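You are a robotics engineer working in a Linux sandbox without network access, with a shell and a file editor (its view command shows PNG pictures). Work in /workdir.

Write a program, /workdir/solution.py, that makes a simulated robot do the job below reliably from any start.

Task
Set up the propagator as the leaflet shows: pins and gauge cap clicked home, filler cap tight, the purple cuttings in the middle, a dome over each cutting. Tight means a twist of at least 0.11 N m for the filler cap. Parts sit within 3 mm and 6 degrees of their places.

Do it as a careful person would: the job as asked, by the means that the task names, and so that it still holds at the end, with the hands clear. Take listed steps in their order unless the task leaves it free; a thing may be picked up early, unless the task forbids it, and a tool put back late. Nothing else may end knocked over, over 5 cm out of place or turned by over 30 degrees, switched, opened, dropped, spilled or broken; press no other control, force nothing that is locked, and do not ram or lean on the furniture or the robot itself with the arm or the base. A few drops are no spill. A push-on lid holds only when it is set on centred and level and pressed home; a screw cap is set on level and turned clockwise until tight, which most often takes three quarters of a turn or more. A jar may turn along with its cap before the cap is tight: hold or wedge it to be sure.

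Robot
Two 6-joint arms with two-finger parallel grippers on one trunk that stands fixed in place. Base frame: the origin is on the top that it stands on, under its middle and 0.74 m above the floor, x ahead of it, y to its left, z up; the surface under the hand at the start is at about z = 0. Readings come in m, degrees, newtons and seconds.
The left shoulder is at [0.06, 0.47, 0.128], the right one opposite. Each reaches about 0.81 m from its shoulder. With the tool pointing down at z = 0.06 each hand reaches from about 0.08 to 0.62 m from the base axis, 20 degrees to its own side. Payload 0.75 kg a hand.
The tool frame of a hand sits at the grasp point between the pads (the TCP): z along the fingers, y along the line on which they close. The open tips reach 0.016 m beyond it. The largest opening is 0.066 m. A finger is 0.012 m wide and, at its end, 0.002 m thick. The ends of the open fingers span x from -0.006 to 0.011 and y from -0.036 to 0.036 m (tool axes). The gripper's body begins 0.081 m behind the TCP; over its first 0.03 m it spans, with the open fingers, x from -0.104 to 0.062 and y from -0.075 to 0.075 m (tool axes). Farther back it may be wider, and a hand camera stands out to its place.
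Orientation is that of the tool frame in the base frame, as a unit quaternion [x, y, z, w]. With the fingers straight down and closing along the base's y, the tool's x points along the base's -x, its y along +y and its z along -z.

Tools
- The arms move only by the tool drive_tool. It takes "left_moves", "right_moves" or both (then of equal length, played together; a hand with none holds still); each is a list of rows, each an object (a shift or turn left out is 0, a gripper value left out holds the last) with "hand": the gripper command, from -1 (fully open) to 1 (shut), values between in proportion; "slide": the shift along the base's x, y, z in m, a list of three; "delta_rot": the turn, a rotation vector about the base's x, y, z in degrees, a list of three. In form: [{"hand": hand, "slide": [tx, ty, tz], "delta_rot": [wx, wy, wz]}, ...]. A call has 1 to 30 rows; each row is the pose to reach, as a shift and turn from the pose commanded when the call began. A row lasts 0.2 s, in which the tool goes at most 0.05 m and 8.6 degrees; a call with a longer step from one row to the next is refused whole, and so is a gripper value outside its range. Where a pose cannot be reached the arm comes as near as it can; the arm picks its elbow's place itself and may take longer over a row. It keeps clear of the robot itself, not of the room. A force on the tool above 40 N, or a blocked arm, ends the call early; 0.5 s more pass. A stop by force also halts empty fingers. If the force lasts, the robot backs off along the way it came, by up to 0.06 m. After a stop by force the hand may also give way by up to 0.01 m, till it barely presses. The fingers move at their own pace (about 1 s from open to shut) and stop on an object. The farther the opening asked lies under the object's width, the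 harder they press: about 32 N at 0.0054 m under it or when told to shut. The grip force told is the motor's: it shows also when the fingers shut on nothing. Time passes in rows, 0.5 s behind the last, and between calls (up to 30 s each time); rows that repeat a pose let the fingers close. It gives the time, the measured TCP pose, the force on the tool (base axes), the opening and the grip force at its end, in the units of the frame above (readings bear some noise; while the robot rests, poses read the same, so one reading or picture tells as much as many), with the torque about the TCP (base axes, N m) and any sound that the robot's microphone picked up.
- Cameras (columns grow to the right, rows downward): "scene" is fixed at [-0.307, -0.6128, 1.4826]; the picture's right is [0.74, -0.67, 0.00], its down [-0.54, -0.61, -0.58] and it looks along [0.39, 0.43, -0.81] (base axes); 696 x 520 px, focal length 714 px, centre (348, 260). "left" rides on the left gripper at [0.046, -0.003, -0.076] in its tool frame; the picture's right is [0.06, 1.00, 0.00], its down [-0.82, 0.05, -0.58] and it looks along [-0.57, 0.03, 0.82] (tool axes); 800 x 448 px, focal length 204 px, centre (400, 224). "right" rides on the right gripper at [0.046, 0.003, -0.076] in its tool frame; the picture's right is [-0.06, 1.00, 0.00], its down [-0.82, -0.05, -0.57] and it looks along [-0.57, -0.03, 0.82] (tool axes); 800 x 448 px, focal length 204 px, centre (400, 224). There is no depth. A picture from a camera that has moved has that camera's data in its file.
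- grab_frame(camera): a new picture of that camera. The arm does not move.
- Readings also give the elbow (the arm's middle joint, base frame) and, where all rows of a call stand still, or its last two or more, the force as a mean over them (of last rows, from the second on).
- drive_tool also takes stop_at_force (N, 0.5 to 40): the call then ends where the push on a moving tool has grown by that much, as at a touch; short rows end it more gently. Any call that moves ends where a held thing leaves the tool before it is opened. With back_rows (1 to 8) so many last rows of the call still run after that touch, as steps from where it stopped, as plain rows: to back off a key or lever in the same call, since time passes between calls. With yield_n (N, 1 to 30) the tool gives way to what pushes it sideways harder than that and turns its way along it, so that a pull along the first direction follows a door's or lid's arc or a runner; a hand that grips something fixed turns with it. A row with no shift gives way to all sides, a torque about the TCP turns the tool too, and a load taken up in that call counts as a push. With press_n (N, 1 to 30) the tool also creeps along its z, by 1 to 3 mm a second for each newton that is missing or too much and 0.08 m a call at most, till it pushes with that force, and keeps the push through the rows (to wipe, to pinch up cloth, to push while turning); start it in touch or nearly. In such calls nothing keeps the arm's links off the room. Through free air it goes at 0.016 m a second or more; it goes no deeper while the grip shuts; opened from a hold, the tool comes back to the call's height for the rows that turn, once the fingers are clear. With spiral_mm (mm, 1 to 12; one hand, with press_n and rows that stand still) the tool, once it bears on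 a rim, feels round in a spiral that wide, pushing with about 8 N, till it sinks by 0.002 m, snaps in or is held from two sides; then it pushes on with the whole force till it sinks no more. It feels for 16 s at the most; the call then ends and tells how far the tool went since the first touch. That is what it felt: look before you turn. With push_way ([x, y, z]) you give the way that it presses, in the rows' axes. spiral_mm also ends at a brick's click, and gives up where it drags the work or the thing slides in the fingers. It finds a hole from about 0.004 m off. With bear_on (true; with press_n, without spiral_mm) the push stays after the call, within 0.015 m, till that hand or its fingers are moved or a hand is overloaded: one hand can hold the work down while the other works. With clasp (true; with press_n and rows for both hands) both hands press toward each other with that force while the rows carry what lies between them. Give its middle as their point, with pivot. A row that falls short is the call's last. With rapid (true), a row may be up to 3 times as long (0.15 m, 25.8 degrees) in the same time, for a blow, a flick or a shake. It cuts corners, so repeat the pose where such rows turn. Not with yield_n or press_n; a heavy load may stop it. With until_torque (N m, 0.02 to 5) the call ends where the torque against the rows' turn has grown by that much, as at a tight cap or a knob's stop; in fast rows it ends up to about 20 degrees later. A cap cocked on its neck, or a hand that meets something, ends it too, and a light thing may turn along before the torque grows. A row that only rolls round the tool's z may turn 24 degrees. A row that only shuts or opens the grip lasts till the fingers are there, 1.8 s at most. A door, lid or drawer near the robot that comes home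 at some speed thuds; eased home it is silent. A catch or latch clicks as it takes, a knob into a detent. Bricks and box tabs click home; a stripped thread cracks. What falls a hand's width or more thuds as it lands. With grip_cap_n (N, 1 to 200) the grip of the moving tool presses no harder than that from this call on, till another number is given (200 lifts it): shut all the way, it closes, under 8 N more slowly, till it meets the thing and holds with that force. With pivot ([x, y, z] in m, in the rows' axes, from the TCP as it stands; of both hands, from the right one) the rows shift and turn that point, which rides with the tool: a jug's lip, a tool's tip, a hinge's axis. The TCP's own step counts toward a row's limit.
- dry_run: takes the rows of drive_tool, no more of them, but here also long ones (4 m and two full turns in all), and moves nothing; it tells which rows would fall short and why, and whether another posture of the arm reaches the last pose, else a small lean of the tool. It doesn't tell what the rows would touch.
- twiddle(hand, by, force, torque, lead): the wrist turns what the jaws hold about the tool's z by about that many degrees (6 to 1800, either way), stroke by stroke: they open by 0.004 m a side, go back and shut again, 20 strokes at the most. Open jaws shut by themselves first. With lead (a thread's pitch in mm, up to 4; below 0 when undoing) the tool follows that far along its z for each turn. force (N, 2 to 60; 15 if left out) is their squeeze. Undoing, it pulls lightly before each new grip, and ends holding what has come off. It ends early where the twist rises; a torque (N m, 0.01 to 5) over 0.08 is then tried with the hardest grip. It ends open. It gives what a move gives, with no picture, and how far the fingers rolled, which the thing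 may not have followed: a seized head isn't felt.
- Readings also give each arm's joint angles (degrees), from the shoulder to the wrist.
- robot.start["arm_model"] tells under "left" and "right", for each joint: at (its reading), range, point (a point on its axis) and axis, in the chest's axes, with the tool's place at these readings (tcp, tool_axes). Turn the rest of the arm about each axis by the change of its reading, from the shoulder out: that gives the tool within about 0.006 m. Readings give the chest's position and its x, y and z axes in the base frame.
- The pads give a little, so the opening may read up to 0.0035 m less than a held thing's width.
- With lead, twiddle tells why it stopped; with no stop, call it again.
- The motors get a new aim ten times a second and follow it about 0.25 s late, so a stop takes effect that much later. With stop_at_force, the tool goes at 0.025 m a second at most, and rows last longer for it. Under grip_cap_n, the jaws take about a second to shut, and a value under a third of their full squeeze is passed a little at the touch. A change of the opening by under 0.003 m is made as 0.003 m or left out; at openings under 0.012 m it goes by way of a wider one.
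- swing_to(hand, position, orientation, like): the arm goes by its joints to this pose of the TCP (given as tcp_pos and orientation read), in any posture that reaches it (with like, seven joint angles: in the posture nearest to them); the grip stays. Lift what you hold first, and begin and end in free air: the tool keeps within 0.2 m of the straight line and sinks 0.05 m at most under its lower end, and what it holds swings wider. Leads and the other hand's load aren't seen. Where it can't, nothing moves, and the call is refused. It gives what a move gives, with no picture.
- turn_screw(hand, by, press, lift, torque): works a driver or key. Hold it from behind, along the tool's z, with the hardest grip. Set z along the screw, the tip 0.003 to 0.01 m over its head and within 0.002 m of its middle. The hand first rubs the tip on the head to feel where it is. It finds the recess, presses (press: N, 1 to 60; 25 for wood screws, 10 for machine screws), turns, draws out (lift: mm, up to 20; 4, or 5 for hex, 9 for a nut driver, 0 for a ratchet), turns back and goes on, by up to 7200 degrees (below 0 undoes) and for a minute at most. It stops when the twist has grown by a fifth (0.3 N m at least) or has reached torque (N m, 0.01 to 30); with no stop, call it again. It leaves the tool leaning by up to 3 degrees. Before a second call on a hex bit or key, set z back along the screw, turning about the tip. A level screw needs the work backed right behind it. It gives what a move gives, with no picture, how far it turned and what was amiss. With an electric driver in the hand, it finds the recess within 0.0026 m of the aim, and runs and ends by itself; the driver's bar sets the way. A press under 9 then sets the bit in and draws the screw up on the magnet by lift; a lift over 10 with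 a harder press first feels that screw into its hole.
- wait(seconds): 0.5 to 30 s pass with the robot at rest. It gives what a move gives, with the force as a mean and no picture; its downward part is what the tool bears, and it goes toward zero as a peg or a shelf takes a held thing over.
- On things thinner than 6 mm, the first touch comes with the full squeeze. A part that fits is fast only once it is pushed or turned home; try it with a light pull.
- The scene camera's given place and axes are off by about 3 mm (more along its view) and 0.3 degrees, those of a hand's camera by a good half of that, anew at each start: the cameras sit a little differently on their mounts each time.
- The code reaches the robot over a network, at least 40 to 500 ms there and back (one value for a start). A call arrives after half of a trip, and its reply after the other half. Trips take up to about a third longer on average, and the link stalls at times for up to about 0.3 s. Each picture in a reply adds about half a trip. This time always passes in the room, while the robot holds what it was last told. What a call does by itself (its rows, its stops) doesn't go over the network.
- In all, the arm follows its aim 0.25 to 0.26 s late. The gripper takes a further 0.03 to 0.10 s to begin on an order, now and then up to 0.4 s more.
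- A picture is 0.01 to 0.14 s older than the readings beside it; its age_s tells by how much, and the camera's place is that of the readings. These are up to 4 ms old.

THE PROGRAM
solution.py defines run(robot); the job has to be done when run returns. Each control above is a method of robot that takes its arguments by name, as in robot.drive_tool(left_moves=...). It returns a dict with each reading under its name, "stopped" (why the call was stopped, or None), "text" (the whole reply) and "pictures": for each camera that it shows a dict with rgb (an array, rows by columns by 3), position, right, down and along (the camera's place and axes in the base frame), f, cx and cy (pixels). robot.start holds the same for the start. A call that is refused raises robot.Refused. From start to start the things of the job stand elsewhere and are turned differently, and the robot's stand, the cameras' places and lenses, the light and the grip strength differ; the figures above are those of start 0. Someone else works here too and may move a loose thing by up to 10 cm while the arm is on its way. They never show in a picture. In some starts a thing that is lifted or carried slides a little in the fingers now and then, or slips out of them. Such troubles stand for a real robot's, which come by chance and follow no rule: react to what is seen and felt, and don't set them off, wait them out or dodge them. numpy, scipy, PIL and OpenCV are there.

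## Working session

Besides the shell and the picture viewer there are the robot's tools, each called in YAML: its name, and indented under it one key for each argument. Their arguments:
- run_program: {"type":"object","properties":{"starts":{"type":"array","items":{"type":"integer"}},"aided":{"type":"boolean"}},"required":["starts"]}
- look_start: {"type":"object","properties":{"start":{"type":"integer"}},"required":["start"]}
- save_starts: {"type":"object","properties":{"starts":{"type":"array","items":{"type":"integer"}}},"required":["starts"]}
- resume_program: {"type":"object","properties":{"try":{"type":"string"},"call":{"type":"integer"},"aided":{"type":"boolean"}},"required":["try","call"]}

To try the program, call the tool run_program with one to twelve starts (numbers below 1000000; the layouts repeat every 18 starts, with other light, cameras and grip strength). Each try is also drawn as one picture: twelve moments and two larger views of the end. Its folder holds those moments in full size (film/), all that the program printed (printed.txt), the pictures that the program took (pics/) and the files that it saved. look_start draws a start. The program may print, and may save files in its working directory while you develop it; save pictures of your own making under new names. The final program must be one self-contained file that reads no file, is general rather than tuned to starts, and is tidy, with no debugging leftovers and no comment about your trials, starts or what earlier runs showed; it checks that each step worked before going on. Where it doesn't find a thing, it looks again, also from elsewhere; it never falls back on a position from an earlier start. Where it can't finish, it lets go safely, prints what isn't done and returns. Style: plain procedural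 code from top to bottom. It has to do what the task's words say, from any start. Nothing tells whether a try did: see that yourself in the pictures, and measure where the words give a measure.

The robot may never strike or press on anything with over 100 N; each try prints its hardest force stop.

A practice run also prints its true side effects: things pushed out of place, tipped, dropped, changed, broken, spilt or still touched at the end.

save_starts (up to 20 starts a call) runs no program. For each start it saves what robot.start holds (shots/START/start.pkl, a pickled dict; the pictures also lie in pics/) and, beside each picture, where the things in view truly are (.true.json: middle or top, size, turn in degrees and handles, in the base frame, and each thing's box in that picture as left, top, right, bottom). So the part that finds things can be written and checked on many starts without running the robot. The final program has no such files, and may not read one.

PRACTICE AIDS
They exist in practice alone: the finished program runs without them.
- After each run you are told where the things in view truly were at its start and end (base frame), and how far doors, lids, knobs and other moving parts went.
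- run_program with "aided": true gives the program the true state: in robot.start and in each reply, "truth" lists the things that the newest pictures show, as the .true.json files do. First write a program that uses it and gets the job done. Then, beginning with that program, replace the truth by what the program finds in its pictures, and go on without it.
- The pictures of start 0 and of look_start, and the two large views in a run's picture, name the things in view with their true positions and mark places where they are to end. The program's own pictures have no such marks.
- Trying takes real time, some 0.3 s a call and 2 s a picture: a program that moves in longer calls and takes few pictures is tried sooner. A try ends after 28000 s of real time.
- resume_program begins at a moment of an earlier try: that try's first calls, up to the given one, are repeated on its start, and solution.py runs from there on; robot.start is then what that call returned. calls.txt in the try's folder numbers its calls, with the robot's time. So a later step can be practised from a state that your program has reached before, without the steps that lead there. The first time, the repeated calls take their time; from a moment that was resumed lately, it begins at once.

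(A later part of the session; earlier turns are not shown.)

```bash
cd /workdir && ls && cat mk.sh sm.sh && wc -l src/* && cat src/a_model.py src/b_see.py
```

```text
dev
mk.sh
o.sh
pics
runs
shots
sm.sh
solution.py
src
src_028
start0
v
#!/bin/bash
# mk.sh [python lines]  -> dev solution.py
cd /workdir; cat src/[a-z]_*.py dev/shim.py dev/trace.py > solution.py; for l in "$@"; do echo "$l" >> solution.py; done; python -c "import ast;ast.parse(open('solution.py').read())"
#!/bin/bash
# sm.sh RUN : one-screen summary of each start of a run
for d in /workdir/runs/$1*/; do echo "#### $(basename $d) $(grep -c '^== INSTALL' $d/out.txt) sites; last: $(grep '^== INSTALL' $d/out.txt | tail -1 | cut -c11-40) $(grep -o "MISSING.*" $d/out.txt | head -1) $(grep '^cpu' $d/out.txt | tail -1)"; grep "^!!\|REFUSED\|Error\|drive_tool\]\|swing_to\]\|BLOCKED\|LEG" $d/out.txt | grep -v "heard: snap$" | cut -c1-${W:-130} | head -${2:-8}; done
  245 src/a_model.py
  393 src/b_see.py
  320 src/c_find.py
  174 src/d_move.py
  227 src/e_plan.py
  544 src/f_job.py
 1903 total
"""Set up the propagator as its leaflet shows.

The hand cameras do all the seeing. One Kalman filter holds the arms' errors and the places of the
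parts, and every picture refines it by matching the parts' edges. Each part is fetched with a grasp
that is clear of its neighbours, measured again in the fingers, put in its place and checked there.
"""
import cv2
import numpy as np
from scipy import ndimage
from scipy.spatial.transform import Rotation

MM = 0.001
DEG = np.pi / 180
HANDS = ('left', 'right')
UP = np.array([0.0, 0.0, 1.0])
inverse = np.linalg.inv
norm = np.linalg.norm


# ---------------------------------------------------------------- poses

def turn(vector):
    return cv2.Rodrigues(np.array(vector, float))[0]


def turn_vector(matrix):
    return Rotation.from_matrix(matrix).as_rotvec()


def pose(place=(0, 0, 0), axes=np.eye(3)):
    frame = np.eye(4)
    frame[:3, :3], frame[:3, 3] = axes, place
    return frame


def apply(frame, points):
    return np.asarray(points) @ frame[:3, :3].T + frame[:3, 3]


def shifted(frame, offset):
    return pose(frame[:3, 3] + offset, frame[:3, :3])


def nudged(frame, twist):
    return pose(frame[:3, 3] + twist[:3], turn(twist[3:]) @ frame[:3, :3])


def twist_to(start, end):
    return np.r_[end[:3, 3] - start[:3, 3], turn_vector(end[:3, :3] @ start[:3, :3].T)]


def unit(vectors):
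    return vectors / (norm(vectors, axis=-1, keepdims=True) + 1e-12)


def tool_axes(yaw, lean=0.0):
    """Fingers down, the camera looking towards yaw, the fingertips leaning that way (degrees)."""
    return turn(UP * yaw * DEG) @ turn([0, (180 - lean) * DEG, 0])


# ---------------------------------------------------------------- the arms

SHOULDER = {'left': np.array([0.06, 0.47, 0.128]), 'right': np.array([0.06, -0.47, 0.128])}
JOINT_SIGN = {'left': np.array([-1, 1, 1, -1, 1, -1]), 'right': np.ones(6)}
ELBOW_OFFSET, LINK, HAND_LENGTH = 0.05955, 0.3, 0.1997
JOINT_AXES = np.array([[0, 0, 1], [0, 1, 0], [0, 1, 0], [0, 0, 1], [0, 1, 0], [0, 0, 1]], float)
JOINT_STEPS = np.array([[0, 0, 0], [0, 0, 0], [ELBOW_OFFSET, 0, LINK], [0, 0, 0.2], [0, 0, 0.1], [0, 0, 0.1]])
JOINT_RANGE = np.array([[-170, -99, 10, -170, -100, -170], [170, 66, 172, 170, 121, 170]]) * DEG
LINK_MASS = np.array([0, 0.79, 0.32, 0.41, 0.115, 0.65])
LINK_CENTRE = np.array([[0, 0, 0], [0.02, 0, 0.19], [0, 0, 0.105], [0, 0, 0.05], [0, 0, 0.05], [-0.0146, 0, 0.005]])
MAX_OPENING = 0.066


def chain(hand, joints):
    """The tool's pose, the joints' points and axes, and the torques that gravity puts on them."""
    place, axes, rows = SHOULDER[hand], np.eye(3), []
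    for step, axis, angle, centre in zip(JOINT_STEPS, JOINT_AXES, joints, LINK_CENTRE):
        place = place + axes @ step
        axes = axes @ turn(axis * angle)
        rows.append((place, axes @ axis, place + axes @ centre))
    points, lines, centres = np.array(rows).transpose(1, 0, 2)
    mass = np.cumsum(LINK_MASS[::-1])[::-1]
    arm = np.cumsum((centres * LINK_MASS[:, None])[::-1], 0)[::-1] - points * mass[:, None]
    load = 9.81 * (lines[:, 1] * arm[:, 0] - lines[:, 0] * arm[:, 1])
    return pose(place + axes[:, 2] * (HAND_LENGTH - 0.1), axes), points, lines, load


def jacobian(points, lines, at):
    return np.vstack([np.cross(lines, at - points).T, lines.T])


def joints_for(hand, tool):
    """Joint angles (elbow up) that reach a tool pose, or None."""
    wrist = tool[:3, 3] - HAND_LENGTH * tool[:3, 2] - SHOULDER[hand]
    span, upper = norm(wrist), np.hypot(ELBOW_OFFSET, LINK)
    if not 0.05 < span < upper + LINK - 0.002:
        return None
    base = np.arctan2(wrist[1], wrist[0])
    slope = np.arctan2(norm(wrist[:2]), wrist[2])
    shoulder = slope - np.arccos((upper ** 2 + span ** 2 - LINK ** 2) / (2 * upper * span))
    shoulder -= np.arctan2(ELBOW_OFFSET, LINK)
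    forearm = slope + np.arccos((LINK ** 2 + span ** 2 - upper ** 2) / (2 * LINK * span))
    rest = (turn(UP * base) @ turn([0, forearm, 0])).T @ tool[:3, :3]
    return np.array([base, shoulder, forearm - shoulder, np.arctan2(rest[1, 2], rest[0, 2]),
                     np.arccos(np.clip(rest[2, 2], -1, 1)), np.arctan2(rest[2, 1], -rest[2, 0])])


def read_joints(hand, reply):
    """The joint angles of a reply, sharpened by its finer reading of the tool's pose."""
    joints = np.array(reply[hand + '_joint angles'])[[0, 1, 3, 4, 5, 6]] * JOINT_SIGN[hand] * DEG
    tool, points, lines, _ = chain(hand, joints)
    read = pose(reply[hand + '_tcp_pos'], Rotation.from_quat(reply[hand + '_orientation']).as_matrix())
    weight = np.array([10, 10, 10, 1, 1, 1.0])
    rows = np.vstack([jacobian(points, lines, tool[:3, 3]) * weight[:, None], 1.25 * np.eye(6)])
    return joints + np.linalg.lstsq(rows, np.r_[twist_to(tool, read) * weight, np.zeros(6)], rcond=None)[0]


# ---------------------------------------------------------------- the parts (mm, z along their axis)

def rod(colour, z0, z1, radius, top_radius=None, x=0):
    return colour, [0, x, z0, z1, radius, radius if top_radius is None else top_radius]


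def box(colour, z0, z1, half_x, half_y, x=0):
    return colour, [1, x, z0, z1, half_x, half_y]


POT_X, NECK_X, TUBE_X, PIN_X = (-87, -29, 29, 87), -134, 134, (-166, 166)
SOLIDS = {
    'trough': [box('side', 0, 59.7, 177.9, 30.9), box('white', 59.7, 60, 177.9, 30.9), box('hole', 4, 61, 155.1, 26)]
    + [rod('hole', 40, 61, 3.8, x=x) for x in PIN_X],
    'deck': [box('grey', 8, 15.8, 177.9, 29), rod('thread', 15.8, 26.7, 12, x=NECK_X), rod('hole', 7, 27.7, 9.15, x=NECK_X),
             rod('hole', 7, 16.8, 8.15, x=TUBE_X)]
    + [rod('hole', 7, 16.8, 19.25, x=x) for x in POT_X] + [rod('hole', 7, 16.8, 3.65, x=x) for x in PIN_X],
    'pin': [rod('black', 0, 3, 2, 3.4), rod('black', 3, 22, 3.4), rod('black', 22, 36.9, 8.2)],
    'filler cap': [rod('blue', 0, 16.5, 15.55)],
    'tube': [rod('green', 0, 1.5, 6.2, 7.55), rod('green', 1.5, 52, 7.55), rod('green', 52, 64, 11.25),
             rod('green', 64, 72, 7.65), rod('hole', 2, 73, 5)],
    'float': [rod('pink', 0, 2, 3, 4.2), rod('pink', 2, 14, 4.2), rod('red', 14, 85, 4.2), rod('red', 85, 87, 4.2, 3)],
    'gauge cap': [rod('green', 48, 52.3, 10.8)],
    'pot': [rod('orange', 0, 26, 13.9, 19), rod('orange', 26, 28.8, 24.3), rod('orange', 28.8, 40, 19.3),
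            rod('hole', 28, 41, 16.8)],
    'cutting': [rod('brown', 0, 16, 11, 14.25), rod('brown', 16, 49, 14.25, 14.8), rod('leaf', 58, 99, 13)],
    'dome': [rod('rim', 0, 5.9, 23.65), rod('glass', 5.9, 67, 22.9), rod('glass', 67, 75, 22.9, 20),
             rod('glass', 75, 80, 20, 12), rod('green', 82.2, 91.6, 6.75)],
}
CLEAR_SOLIDS = {'gauge cap': [rod('clear', 0, 51, 10.6)]}
# What shows of a part that stands in a rack.
RACK_HEIGHT, RACK_FLOOR = 0.029, 0.005
RACKED_SOLIDS = {'cutting': [rod('brown', 19, 49.5, 14.6, 14.7), SOLIDS['cutting'][2]],
                 'float': [rod('side', 20, 24, 4.2), rod('red', 24, 85, 4.2), SOLIDS['float'][3]]}
RINGS = {'gauge cap': [(2, 10.8), (27, 10.8), (43.5, 10.8)]}

# One finger in the tool's axes, y counted outwards from its pad: its outline for the camera, and two straight edges.
FINGER_OUTLINE = np.array([[8, 0, 15.6], [8, 2, 15.6], [21.1, 19.7, -39], [24.5, 21.5, -42.5], [26.9, 22.7, -46.1],
                           [28.2, 23.2, -50], [28.5, 23.5, -54.4], [24.9, 24, -59.5], [20.9, 24.2, -60.9], [22, 23.5, -72],
                           [22, 24, -82], [-15, 8, -82], [-18.6, 7.6, -66.7], [-21.3, 7.6, -59.3], [-27.2, 7.6, -51.3],
                           [-0.6, 0, 14]]) * MM
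FINGER_EDGES = np.array([[[-2.81, 0.39, 12], [-25.6, 6.75, -50.3]], [[8.97, 2.53, 14], [16.57, 19.32, -24]]]) * MM


def shape(solids):
    sizes = np.array([solid[1] for solid in solids], float)
    return {'colour': np.array([solid[0] for solid in solids]), 'box': sizes[:, 0] > 0, 'size': sizes[:, 1:] * MM}


SHAPE = {kind: shape(solids) for kind, solids in SOLIDS.items()}
CLEAR_SHAPE = {kind: shape(solids) for kind, solids in CLEAR_SOLIDS.items()}
RACKED_SHAPE = {kind: shape(solids) for kind, solids in RACKED_SOLIDS.items()}
HEIGHT = {kind: body['size'][body['colour'] != 'hole', 2].max() for kind, body in SHAPE.items()}
RADIUS = {kind: body['size'][:, 3:].max() for kind, body in SHAPE.items()}


def cast(body, eye, rays):
    """Where unit rays from the eye first meet a body: the distance and the colour there."""
    x, z0, z1, a, b = body['size'].T
    dx, dy, dz = np.where(abs(rays) < 1e-9, 1e-9, rays).T[:, :, None]
    ox, oy, oz = eye[0] - x, eye[1], eye[2]
    slabs = [np.sort([(low - o) / d, (high - o) / d], 0)
             for low, high, o, d in ((z0, z1, oz, dz), (-a, a, ox, dx), (-b, b, oy, dy))]
    taper = (b - a) / (z1 - z0)
    radius = a + taper * (oz - z0)
    square = dx ** 2 + dy ** 2 - (taper * dz) ** 2
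    half = ox * dx + oy * dy - radius * taper * dz
    gap = half ** 2 - square * (ox ** 2 + oy ** 2 - radius ** 2)
    root = np.sqrt(np.maximum(gap, 0))
    first, second = (-half - root) / square, (-half + root) / square
    first = np.where((square < 0) & (taper * dz < 0), -np.inf, first)
    second = np.where((square < 0) & (taper * dz > 0), np.inf, second)
    enter = np.maximum(slabs[0][0], np.where(body['box'], np.maximum(slabs[1][0], slabs[2][0]), first))
    leave = np.minimum(slabs[0][1], np.where(body['box'], np.minimum(slabs[1][1], slabs[2][1]), second))
    hole = body['colour'] == 'hole'
    depth = np.where(hole, leave, enter) + 1e-6
    within = (enter[:, None] < depth[:, :, None]) & (depth[:, :, None] < leave[:, None])
    depth = np.where((enter < leave) & (depth > 0) & within[:, :, ~hole].any(2) & ~within[:, :, hole].any(2), depth, 9.0)
    rows, nearest = np.arange(len(rays)), depth.argmin(1)
    depth = depth[rows, nearest]
    return depth, np.where(depth < 9, body['colour'][within[rows, nearest].argmax(1)], '')


def contains(body, points):
    x, z0, z1, a, b = body['size'].T
    px, py, pz = points[..., 0:1] - x, points[..., 1:2], points[..., 2:3]
    round_ = np.hypot(px, py) <= a + (b - a) * (pz - z0) / (z1 - z0)
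    within = (pz >= z0) & (pz <= z1) & np.where(body['box'], (abs(px) <= a) & (abs(py) <= b), round_)
    hole = body['colour'] == 'hole'
    return within[..., ~hole].any(-1) & ~within[..., hole].any(-1)


def segment(start, end, step):
    """Points and tangents along a straight line."""
    start, end = np.array(start), np.array(end)
    count = int(norm(end - start) / step + 0.5)
    along = (np.arange(count)[:, None] + 0.5) / max(count, 1)
    return np.hstack([start + along * (end - start), np.tile(unit(end - start), (count, 1))])


def circle(x, z, radius, step):
    angle = np.linspace(0, 2 * np.pi, max(8, int(2 * np.pi * radius / step)), endpoint=False)
    cos, sin = np.cos(angle), np.sin(angle)
    return np.column_stack([x + radius * cos, radius * sin, z + 0 * cos, -sin, cos, 0 * cos])


def contours(body, eye, step):
    """Points and tangents on every line of a body that may show as an edge from the eye."""
    lines = []
    for colour, is_box, (x, z0, z1, a, b) in zip(body['colour'], body['box'], body['size']):
        if colour in ('leaf', 'thread', 'glass'):
            continue
        if colour == 'hole':
            z0, z1 = (z0 + MM, z1 - MM) if a == b or is_box else (z0, z1)
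        if is_box:
            cut = 0 if colour == 'hole' else 9 * MM
            for z in (z0, z1) if z1 - z0 > MM else (z1,):
                for side in (-1, 1):
                    lines.append(segment([x - a + cut, side * b, z], [x + a - cut, side * b, z], 2 * step))
                    lines.append(segment([x + side * a, cut - b, z], [x + side * a, b - cut, z], step))
            continue
        lines += [circle(x, z0, a, step), circle(x, z1, b, step)]
        ratio = (a + (b - a) * (eye[2] - z0) / (z1 - z0)) / np.hypot(eye[0] - x, eye[1])
        if colour != 'hole' and abs(ratio) < 1:
            for angle in np.arctan2(eye[1], eye[0] - x) + np.array([-1, 1]) * np.arccos(ratio):
                out = np.array([np.cos(angle), np.sin(angle), 0])
                lines.append(segment(a * out + [x, 0, z0], b * out + [x, 0, z1], step))
    return np.vstack(lines)


# ---------------------------------------------------------------- what is believed about arms and parts

world = {}
ARM_SIGMA = np.r_[np.array([1, 1, 1, 1.5, 2, 2]) * DEG, np.array([0, 0.1, 0.15, 0.3, 0.4, 0]) * DEG,
                  [1.5 * MM] * 3, [0.2 * DEG] * 3, [0.3 * MM] * 3, [0.08 * DEG] * 3]
OFFSET, FLEX, MOUNT, SLOP = (np.arange(6) + 6 * k for k in range(4))


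def add_unknowns(sigma):
    old = len(world['mean'])
    world['mean'] = np.r_[world['mean'], np.zeros(len(sigma))]
    world['cov'] = np.pad(world['cov'], (0, len(sigma))) + np.diag(np.r_[np.zeros(old), np.square(sigma)])
    return np.arange(old, old + len(sigma))


def loosen(slots, sigma, keep=1.0):
    """Add doubt to some unknowns (a value for each, or a column for each way in which they may be off together),
    keeping only a share of what was known about them."""
    ways = np.diag(sigma) if np.ndim(sigma) == 1 else sigma
    world['mean'][slots] *= keep
    world['cov'][slots] *= keep
    world['cov'][:, slots] *= keep
    world['cov'][np.ix_(slots, slots)] += ways @ ways.T


def doubt(across, up, tilt, yaw):
    return np.array([across * MM, across * MM, up * MM, tilt * DEG, tilt * DEG, yaw * DEG])


def arm_values(hand, which):
    return world['mean'][world['slots'][hand][which]]


def joint_error(hand, joints):
    return arm_values(hand, OFFSET) + arm_values(hand, FLEX) * chain(hand, joints)[3]


def true_tool(hand, joints):
    return nudged(chain(hand, joints + joint_error(hand, joints))[0], arm_values(hand, SLOP))


def tool_pose(hand):
    return true_tool(hand, read_joints(hand, world['reply']))


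def camera_pose(view):
    return true_tool(view['hand'], view['joints']) @ nudged(view['mount'], arm_values(view['hand'], MOUNT))


def new_part(kind, frame, sigma):
    return {'kind': kind, 'frame': frame, 'hand': None, 'slots': add_unknowns(sigma), 'done': False}


def set_part(part, frame, sigma, hand=None):
    """Start the part's estimate afresh: in the base frame or, when held, in that hand's frame."""
< truncated lines 330-400 >
...   left, _, right = np.linalg.svd(np.array([picture['right'], picture['down'], picture['along']]).T)
    view = {'hand': hand, 'joints': joints, 'opening': reply[hand + '_width'], 'rgb': picture['rgb'],
            'f': picture['f'], 'centre': np.array([picture['cx'], picture['cy']]) - 0.5,
            'mount': inverse(chain(hand, joints)[0]) @ pose(picture['position'], left @ right)}
    mask_fingers(view)
    spots = np.dstack(np.meshgrid(np.arange(0.0, 0.56, 0.008), np.arange(-0.4, 0.56, 0.008), [0.0]))
    pixels = project(view, camera_pose(view), spots)[0]
    colours = sample(view['rgb'], pixels)[sample(view['free'], pixels) > 0].astype(float)
    if len(colours) < 50:
        colours = view['rgb'][view['free'] > 0].astype(float)
    level = colours.min(1)
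    view['white'] = np.median(colours[level >= 0.75 * np.percentile(level, 92)], 0).astype(np.float32)
    return view


def ramp(value, zero, one):
    return np.clip((value - zero) / (one - zero), 0, 1)


def likeness(view, colour):
    """An image that is near 1 where the picture has this colour; the newest view's images are kept."""
    cache = world['cache']
    if cache.get('view') is not view:
        cache.clear()
        balanced = cv2.GaussianBlur(view['rgb'].astype(np.float32), (0, 0), 0.7) / view['white']
        cache.update(view=view, balanced=balanced, logs=np.log(balanced + 0.04))
    if colour not in cache:
        logs = cache['logs']
        red, blue, light = logs[..., 0] - logs[..., 1], logs[..., 2] - logs[..., 1], logs.mean(2)
        cache[colour] = view['free'] * {
            'white': lambda: light / 0.15,
            'grey': lambda: ramp(light, -0.3, -0.55) * ramp(light, -1.7, -1.3) * ramp(red, 0.1, 0.0) * ramp(blue, -0.05, 0.05),
            'black': lambda: ramp(light, -0.6, -1.0) * ramp(abs(red), 0.3, 0.15) * ramp(abs(blue), 0.4, 0.25),
            'blue': lambda: ramp(blue, 0.2, 0.45) * ramp(red, -0.1, -0.3),
            'green': lambda: ramp(red, -0.2, -0.5) * ramp(blue, 0.05, -0.1) * ramp(blue - red, -0.4, -0.15),
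            'ring': lambda: (-red - 0.5 * light) / 0.3,
            'rim': lambda: -(red + blue) / 0.4,
            'clear': lambda: ramp(red, -0.03, -0.12) * ramp(blue, 0.05, -0.02),
            'glass': lambda: likeness(view, 'clear'),
            'red': lambda: ramp(red + blue, 0.3, 0.8) * ramp(blue, 0.15, 0.0),
            'pink': lambda: ramp(red, 0.05, 0.35),
            'orange': lambda: ramp(red, 0.3, 0.55) * ramp(blue, 0.1, -0.1) * ramp(red, 1.2, 1.0),
            'brown': lambda: ramp(light, -0.75, -1.5) * ramp(red, -0.05, 0.05) * ramp(red, 0.55, 0.38) * ramp(blue, 0.3, 0.15),
            'purple': lambda: ramp(red, 0.2, 0.45) * ramp(blue, 0.2, 0.45),
            'lime': lambda: ramp(red, -0.03, -0.15) * ramp(red - blue, 0.15, 0.5),
            'leaf': lambda: likeness(view, 'purple') + likeness(view, 'lime'),
            'table': lambda: ramp(light, -0.6, -0.35) * ramp(abs(red), 0.16, 0.08) * ramp(abs(blue), 0.22, 0.12),
        }[colour]().astype(np.float32)
    return cache[colour]


# ---------------------------------------------------------------- matching edges

def pose_in_view(part, view):
    """The part's pose when the picture was taken; a cutting's soft plug is squashed by the fingers."""
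    if not part['hand']:
        return own_pose(part)
    squash = np.clip(view['opening'] / RADIUS['cutting'] / 2, 0.7, 1) if part['kind'] == 'cutting' else 1
    return true_tool(view['hand'], view['joints']) @ np.diag([1, squash, 1, 1]) @ own_pose(part)


def in_rack(kind, frame):
    return kind in RACKED_SHAPE and frame[2, 2] > 0.9 and abs(frame[2, 3] - RACK_FLOOR) < RACK_FLOOR / 2


def visible_lines(body, opaque, eye, pixel):
    """A body's edges as seen from the eye: points, directions out of the part, and the colour inside."""
    lines = contours(body, eye, 3 * pixel)
    points, reach = lines[:, :3], norm(lines[:, :3] - eye, axis=1)
    across = unit(np.cross(points - eye, lines[:, 3:]))
    offsets = np.array([-1.8 * pixel, -0.05 * MM, 0.05 * MM, 1.8 * pixel])
    rays = unit(points + offsets[:, None, None] * across - eye).reshape(-1, 3)
    depth, colour = (values.reshape(4, -1) for values in cast(body, eye, rays))
    ahead = depth[1:3] - reach
    seen = (ahead.min(0) > -3 * MM) & (ahead.max(0) > -0.3 * MM) & (abs(ahead).min(0) < 3 * MM)
    seen &= (abs(ahead.sum(0)) > 0.04 * MM) & (colour[0] == colour[1]) & (colour[2] == colour[3])
    if body is not opaque:
        seen &= (colour[1] != colour[2]) & (cast(opaque, eye, unit(points - eye))[0] > reach)
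    flip = (abs(ahead[1]) < abs(ahead[0])) & (colour[1] != 'white') | (colour[2] == 'white')
    inside = np.where((colour[1] == colour[2]) | (colour[1:3] == 'thread').any(0), '', np.where(flip, colour[2], colour[1]))
    seen &= ~np.isin(inside, ('side', 'leaf', 'thread', 'glass'))
    return points[seen], np.where(flip[:, None], -across, across)[seen], lines[seen, 3:], inside[seen]


def unhidden_lines(part, frame, view):
    """The edges that this view should show of a part at this pose. Leaves may hide a cutting's plug."""
    kind, camera = part['kind'], camera_pose(view)
    eye = apply(inverse(frame), camera[:3, 3])
    pixel = norm(eye - UP * HEIGHT[kind] / 2) / view['f']
    opaque = (RACKED_SHAPE if in_rack(kind, frame) else SHAPE)[kind]
    found = [visible_lines(body, opaque, eye, pixel) for body in (opaque, CLEAR_SHAPE.get(kind)) if body]
    for z, radius in RINGS.get(kind, ()):
        line = circle(0, z * MM, radius * MM, 3 * pixel)
        rays = unit(line[:, :3] - eye)
        line = line[((rays * line[:, :3])[:, :2].sum(1) < 0) & (cast(SHAPE[kind], eye, rays)[0] == 9)]
        found.append((line[:, :3], unit(np.cross(line[:, :3] - eye, line[:, 3:])), line[:, 3:], ['ring'] * len(line)))
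    points, across, tangents, inside = (np.concatenate(column) for column in zip(*found))
    points = apply(frame, points)
    seen = np.ones(len(points), bool)
    if kind == 'cutting':
        seen = sample(likeness(view, 'leaf'), project(view, camera, points)[0]) < 0.4
    reach, rays = norm(points - camera[:3, 3], axis=1), unit(points - camera[:3, 3])
    for other in world['parts']:
        if other is not part and other['hand'] in (None, view['hand']) and len(points):
            back = inverse(pose_in_view(other, view))
            eye, local = apply(back, camera[:3, 3]), rays @ back[:3, :3].T
            near = norm(np.cross(local, eye), axis=1) < np.hypot(HEIGHT[other['kind']], RADIUS[other['kind']])
            if near.any():
                seen[near] &= cast(SHAPE[other['kind']], eye, local[near])[0] > reach[near] - 1.5 * MM
    return points[seen], across[seen] @ frame[:3, :3].T, tangents[seen] @ frame[:3, :3].T, inside[seen]


def seat(site):
    return pose([site[1] * MM, 0, site[2] * MM])


def part_edges(part, view):
    """The part's edges in a view. Those of the pots and the tube in the deck count as the deck's own."""
    frame = pose_in_view(part, view)
    found = [unhidden_lines(part, frame, view)]
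    for other in world['parts']:
        if part['kind'] == 'deck' and other['done'] and other['kind'] in ('pot', 'tube'):
            found.append([column[::2] for column in unhidden_lines(other, frame @ seat(other['site']), view)])
    return in_picture(view, frame[:3, 3], *(np.concatenate(column) for column in zip(*found)))


def finger_edges(view):
    tool = true_tool(view['hand'], view['joints'])
    lines = np.vstack([segment(*apply(tool, on_finger(edge, side, view['opening'])), 1.5 * MM)
                       for edge in FINGER_EDGES for side in (-1, 1)])
    across = unit(np.cross(lines[:, :3] - camera_pose(view)[:3, 3], lines[:, 3:]))
    return in_picture(dict(view, free=np.ones_like(view['free'])), tool[:3, 3], lines[:, :3], across, lines[:, 3:],
                      np.full(len(lines), ''))


def in_picture(view, origin, points, across, tangents, inside):
    """Edges as pixels and normals, with how they move for a shift and turn about the origin."""
    camera = camera_pose(view)
    pixels, depth = project(view, camera, points)
    keep = (depth > 0.01) & (sample(view['free'], pixels) > 0)
    pixels, depth, points = pixels[keep], depth[keep], points[keep]
    slope = view['f'] * camera[:3, :2].T - (pixels - view['centre'])[:, :, None] * camera[:3, 2]
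    slope /= depth[:, None, None]
    normals = unit(np.einsum('nij,nj->ni', slope, tangents[keep]))[:, ::-1] * [1, -1]
    normals *= np.sign(np.einsum('ni,nij,nj->n', normals, slope, across[keep]))[:, None]
    motion = np.concatenate([slope, np.cross((points - origin)[:, None], slope)], 2)
    return {'pixels': pixels, 'normals': normals, 'motion': motion, 'inside': inside[keep], 'points': points}


def importance(edges):
    """Weights that let the few edge points at the ends of a slim part count like the many along its sides."""
    if 'grey' in edges['inside'] or 'white' in edges['inside']:
        weights = np.ones(len(edges['inside']))
    else:
        weights = np.exp(6 * (edges['normals'] @ edges['normals'].T - 1)).sum(1) ** -0.8
    return weights / weights.mean()


def contrast(view, edges, pixels, blur=0.0):
    """For outline points at these pixels: how much more the inside has the part's colour than the outside."""
    values = np.zeros(pixels.shape[:-1])
    for colour in set(edges['inside']) - {''}:
        which, image = edges['inside'] == colour, likeness(view, colour)
        if blur > 0.7:
            image = cv2.GaussianBlur(image, (0, 0), blur)
        out, at = edges['normals'][which] * max(1.5, blur), pixels[..., which, :]
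        if colour == 'ring':
            value = sample(image, at) - (sample(image, at - 1.3 * out) + sample(image, at + 1.3 * out)) / 2
        else:
            value = sample(image, at - out) - sample(image, at + out)
        values[..., which] = value
    return values


def rough_match(view, edges, spread):
    """The shift and turn, within about the given covariance, that lays the outline on the part's colour."""
    random, best, weight = np.random.default_rng(0), np.zeros(6), inverse(spread + 1e-12 * np.eye(6))
    edges = {key: values[::len(values) // 150 + 1] for key, values in edges.items()}
    spread, counts = 2 * spread, importance(edges)
    for _ in range(7):
        wander = np.sqrt(np.einsum('nij,jk,nik->n', edges['motion'], spread, edges['motion']).mean())
        if wander < 0.8:
            break
        tries = best + random.normal(size=(500, 6)) @ np.linalg.cholesky(spread + 1e-14 * np.eye(6)).T
        pixels = edges['pixels'] + np.einsum('nij,kj->kni', edges['motion'], tries)
        score = np.clip(contrast(view, edges, pixels, min(wander / 4, 6)), -1, 1) @ counts
        score *= np.exp(-0.01 * np.einsum('ki,ij,kj->k', tries, weight, tries))
        elite = tries[np.argsort(-score)[:25]]
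        best, spread = elite[:10].mean(0), np.cov(elite.T) + 0.05 * spread
    return best


def edge_offsets(view, edges, reach):
    """How far along its normal each edge point finds an edge in the picture, and how clear that is."""
    steps = np.arange(-reach - 1, reach + 1.01, 0.5)
    pixels = edges['pixels'] + steps[:, None, None] * edges['normals']
    likeness(view, 'table')
    image = world['cache']['balanced']
    half = 0.7 * edges['normals']
    strength = norm(sample(image, pixels + half) - sample(image, pixels - half), axis=2)
    coloured = contrast(view, edges, pixels)
    strength = np.where(edges['inside'] == 'ring', np.maximum(0.3 * coloured, 0), strength)
    fits = np.maximum(ramp(coloured, 0.0, 0.3), (edges['inside'] == '') + 0.7 * np.isin(edges['inside'], ('grey', 'black', 'clear')))
    before, peak, after = strength[:-2], strength[1:-1], strength[2:]
    level = np.clip(sample(image, edges['pixels']).mean(1) / 0.5, 0.5, 1)
    clear = ((peak >= before) & (peak > after)) * ramp(peak / level, 0.025, 0.08) * fits[1:-1]
    index = (clear * np.sqrt(peak) * np.exp(-(steps[1:-1, None] / reach) ** 2)).argmax(0), np.arange(peak.shape[1])
    bend = np.minimum(before[index] - 2 * peak[index] + after[index], -1e-6)
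    return steps[1:-1][index[0]] + 0.25 * np.clip((before[index] - after[index]) / bend, -1, 1), clear[index]


def match(view, part=None, reaches=(3, 2, 1.5, 1.5), least=0.0, rough=True):
    """Fit a part (or else the fingers) to the view. Returns the share of its outline that was found,
    or None if too little of it is in view; the belief is changed only if that share reaches least."""
    prior, cov = world['mean'].copy(), world['cov']

    def linearise():
        frame = pose_in_view(part, view) if part else true_tool(view['hand'], view['joints'])
        edges = part_edges(part, view) if part else finger_edges(view)
        return edges, coupling(view, frame[:3, 3], part, held=not part or bool(part['hand']))

    edges, link = linearise()
    if len(edges['pixels']) < 12:
        return None
    spread = link @ cov @ link.T
    if part and rough:
        world['mean'] = prior + cov @ link.T @ np.linalg.solve(spread, rough_match(view, edges, spread))
    for reach in reaches:
        edges, link = linearise()
        if len(edges['pixels']) < 12:
            world['mean'] = prior
            return None
        (offsets, clear), counts = edge_offsets(view, edges, reach), importance(edges)
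        rows = np.einsum('ni,nij->nj', edges['normals'], edges['motion'])
        spread, so_far, step = link @ cov @ link.T, link @ (world['mean'] - prior), np.zeros(6)
        for scale in (reach, reach / 2, reach / 3):
            weights = counts * clear / (1 + ((offsets - rows @ step) / scale) ** 2) ** 2
            weights *= 1 / 0.3 ** 2 / (1 + weights.sum() / 30)
            info = rows.T @ (rows * weights[:, None])
            gain = inverse(info @ spread + np.eye(6))
            pull = gain @ (rows.T @ (weights * offsets) + info @ so_far)
            step = spread @ pull - so_far
        world['mean'] = prior + cov @ link.T @ pull
    counts *= np.where(np.isin(edges['inside'], ('', 'clear')), 0.25, 1.0)
    share = counts @ (clear * (abs(offsets - rows @ step) < 1)) / max(counts.sum(), 8)
    if share < least:
        world['mean'] = prior
    else:
        cov = cov - cov @ link.T @ gain @ info @ link @ cov
        world['cov'] = (cov + cov.T) / 2
    return share


def begin_view(view):
    """The arm's unmodelled error fades with the way it has gone since its last picture."""
    hand = view['hand']
    keep = np.exp(-norm(view['joints'] - world['seen from'].get(hand, 9)) / 0.3)
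    loosen(world['slots'][hand][SLOP], ARM_SIGMA[SLOP] * np.sqrt(1 - keep ** 2), keep)
    world['seen from'][hand] = view['joints']


def reset_world():
    world.clear()
    world.update(mean=np.zeros(0), cov=np.zeros((0, 0)), parts=[], cache={}, arms={}, tried=[], snapped=False)
    world.update({'seen from': {}, 'open view': {}, 'base lost': False})
    world['slots'] = {hand: add_unknowns(ARM_SIGMA) for hand in HANDS}
```

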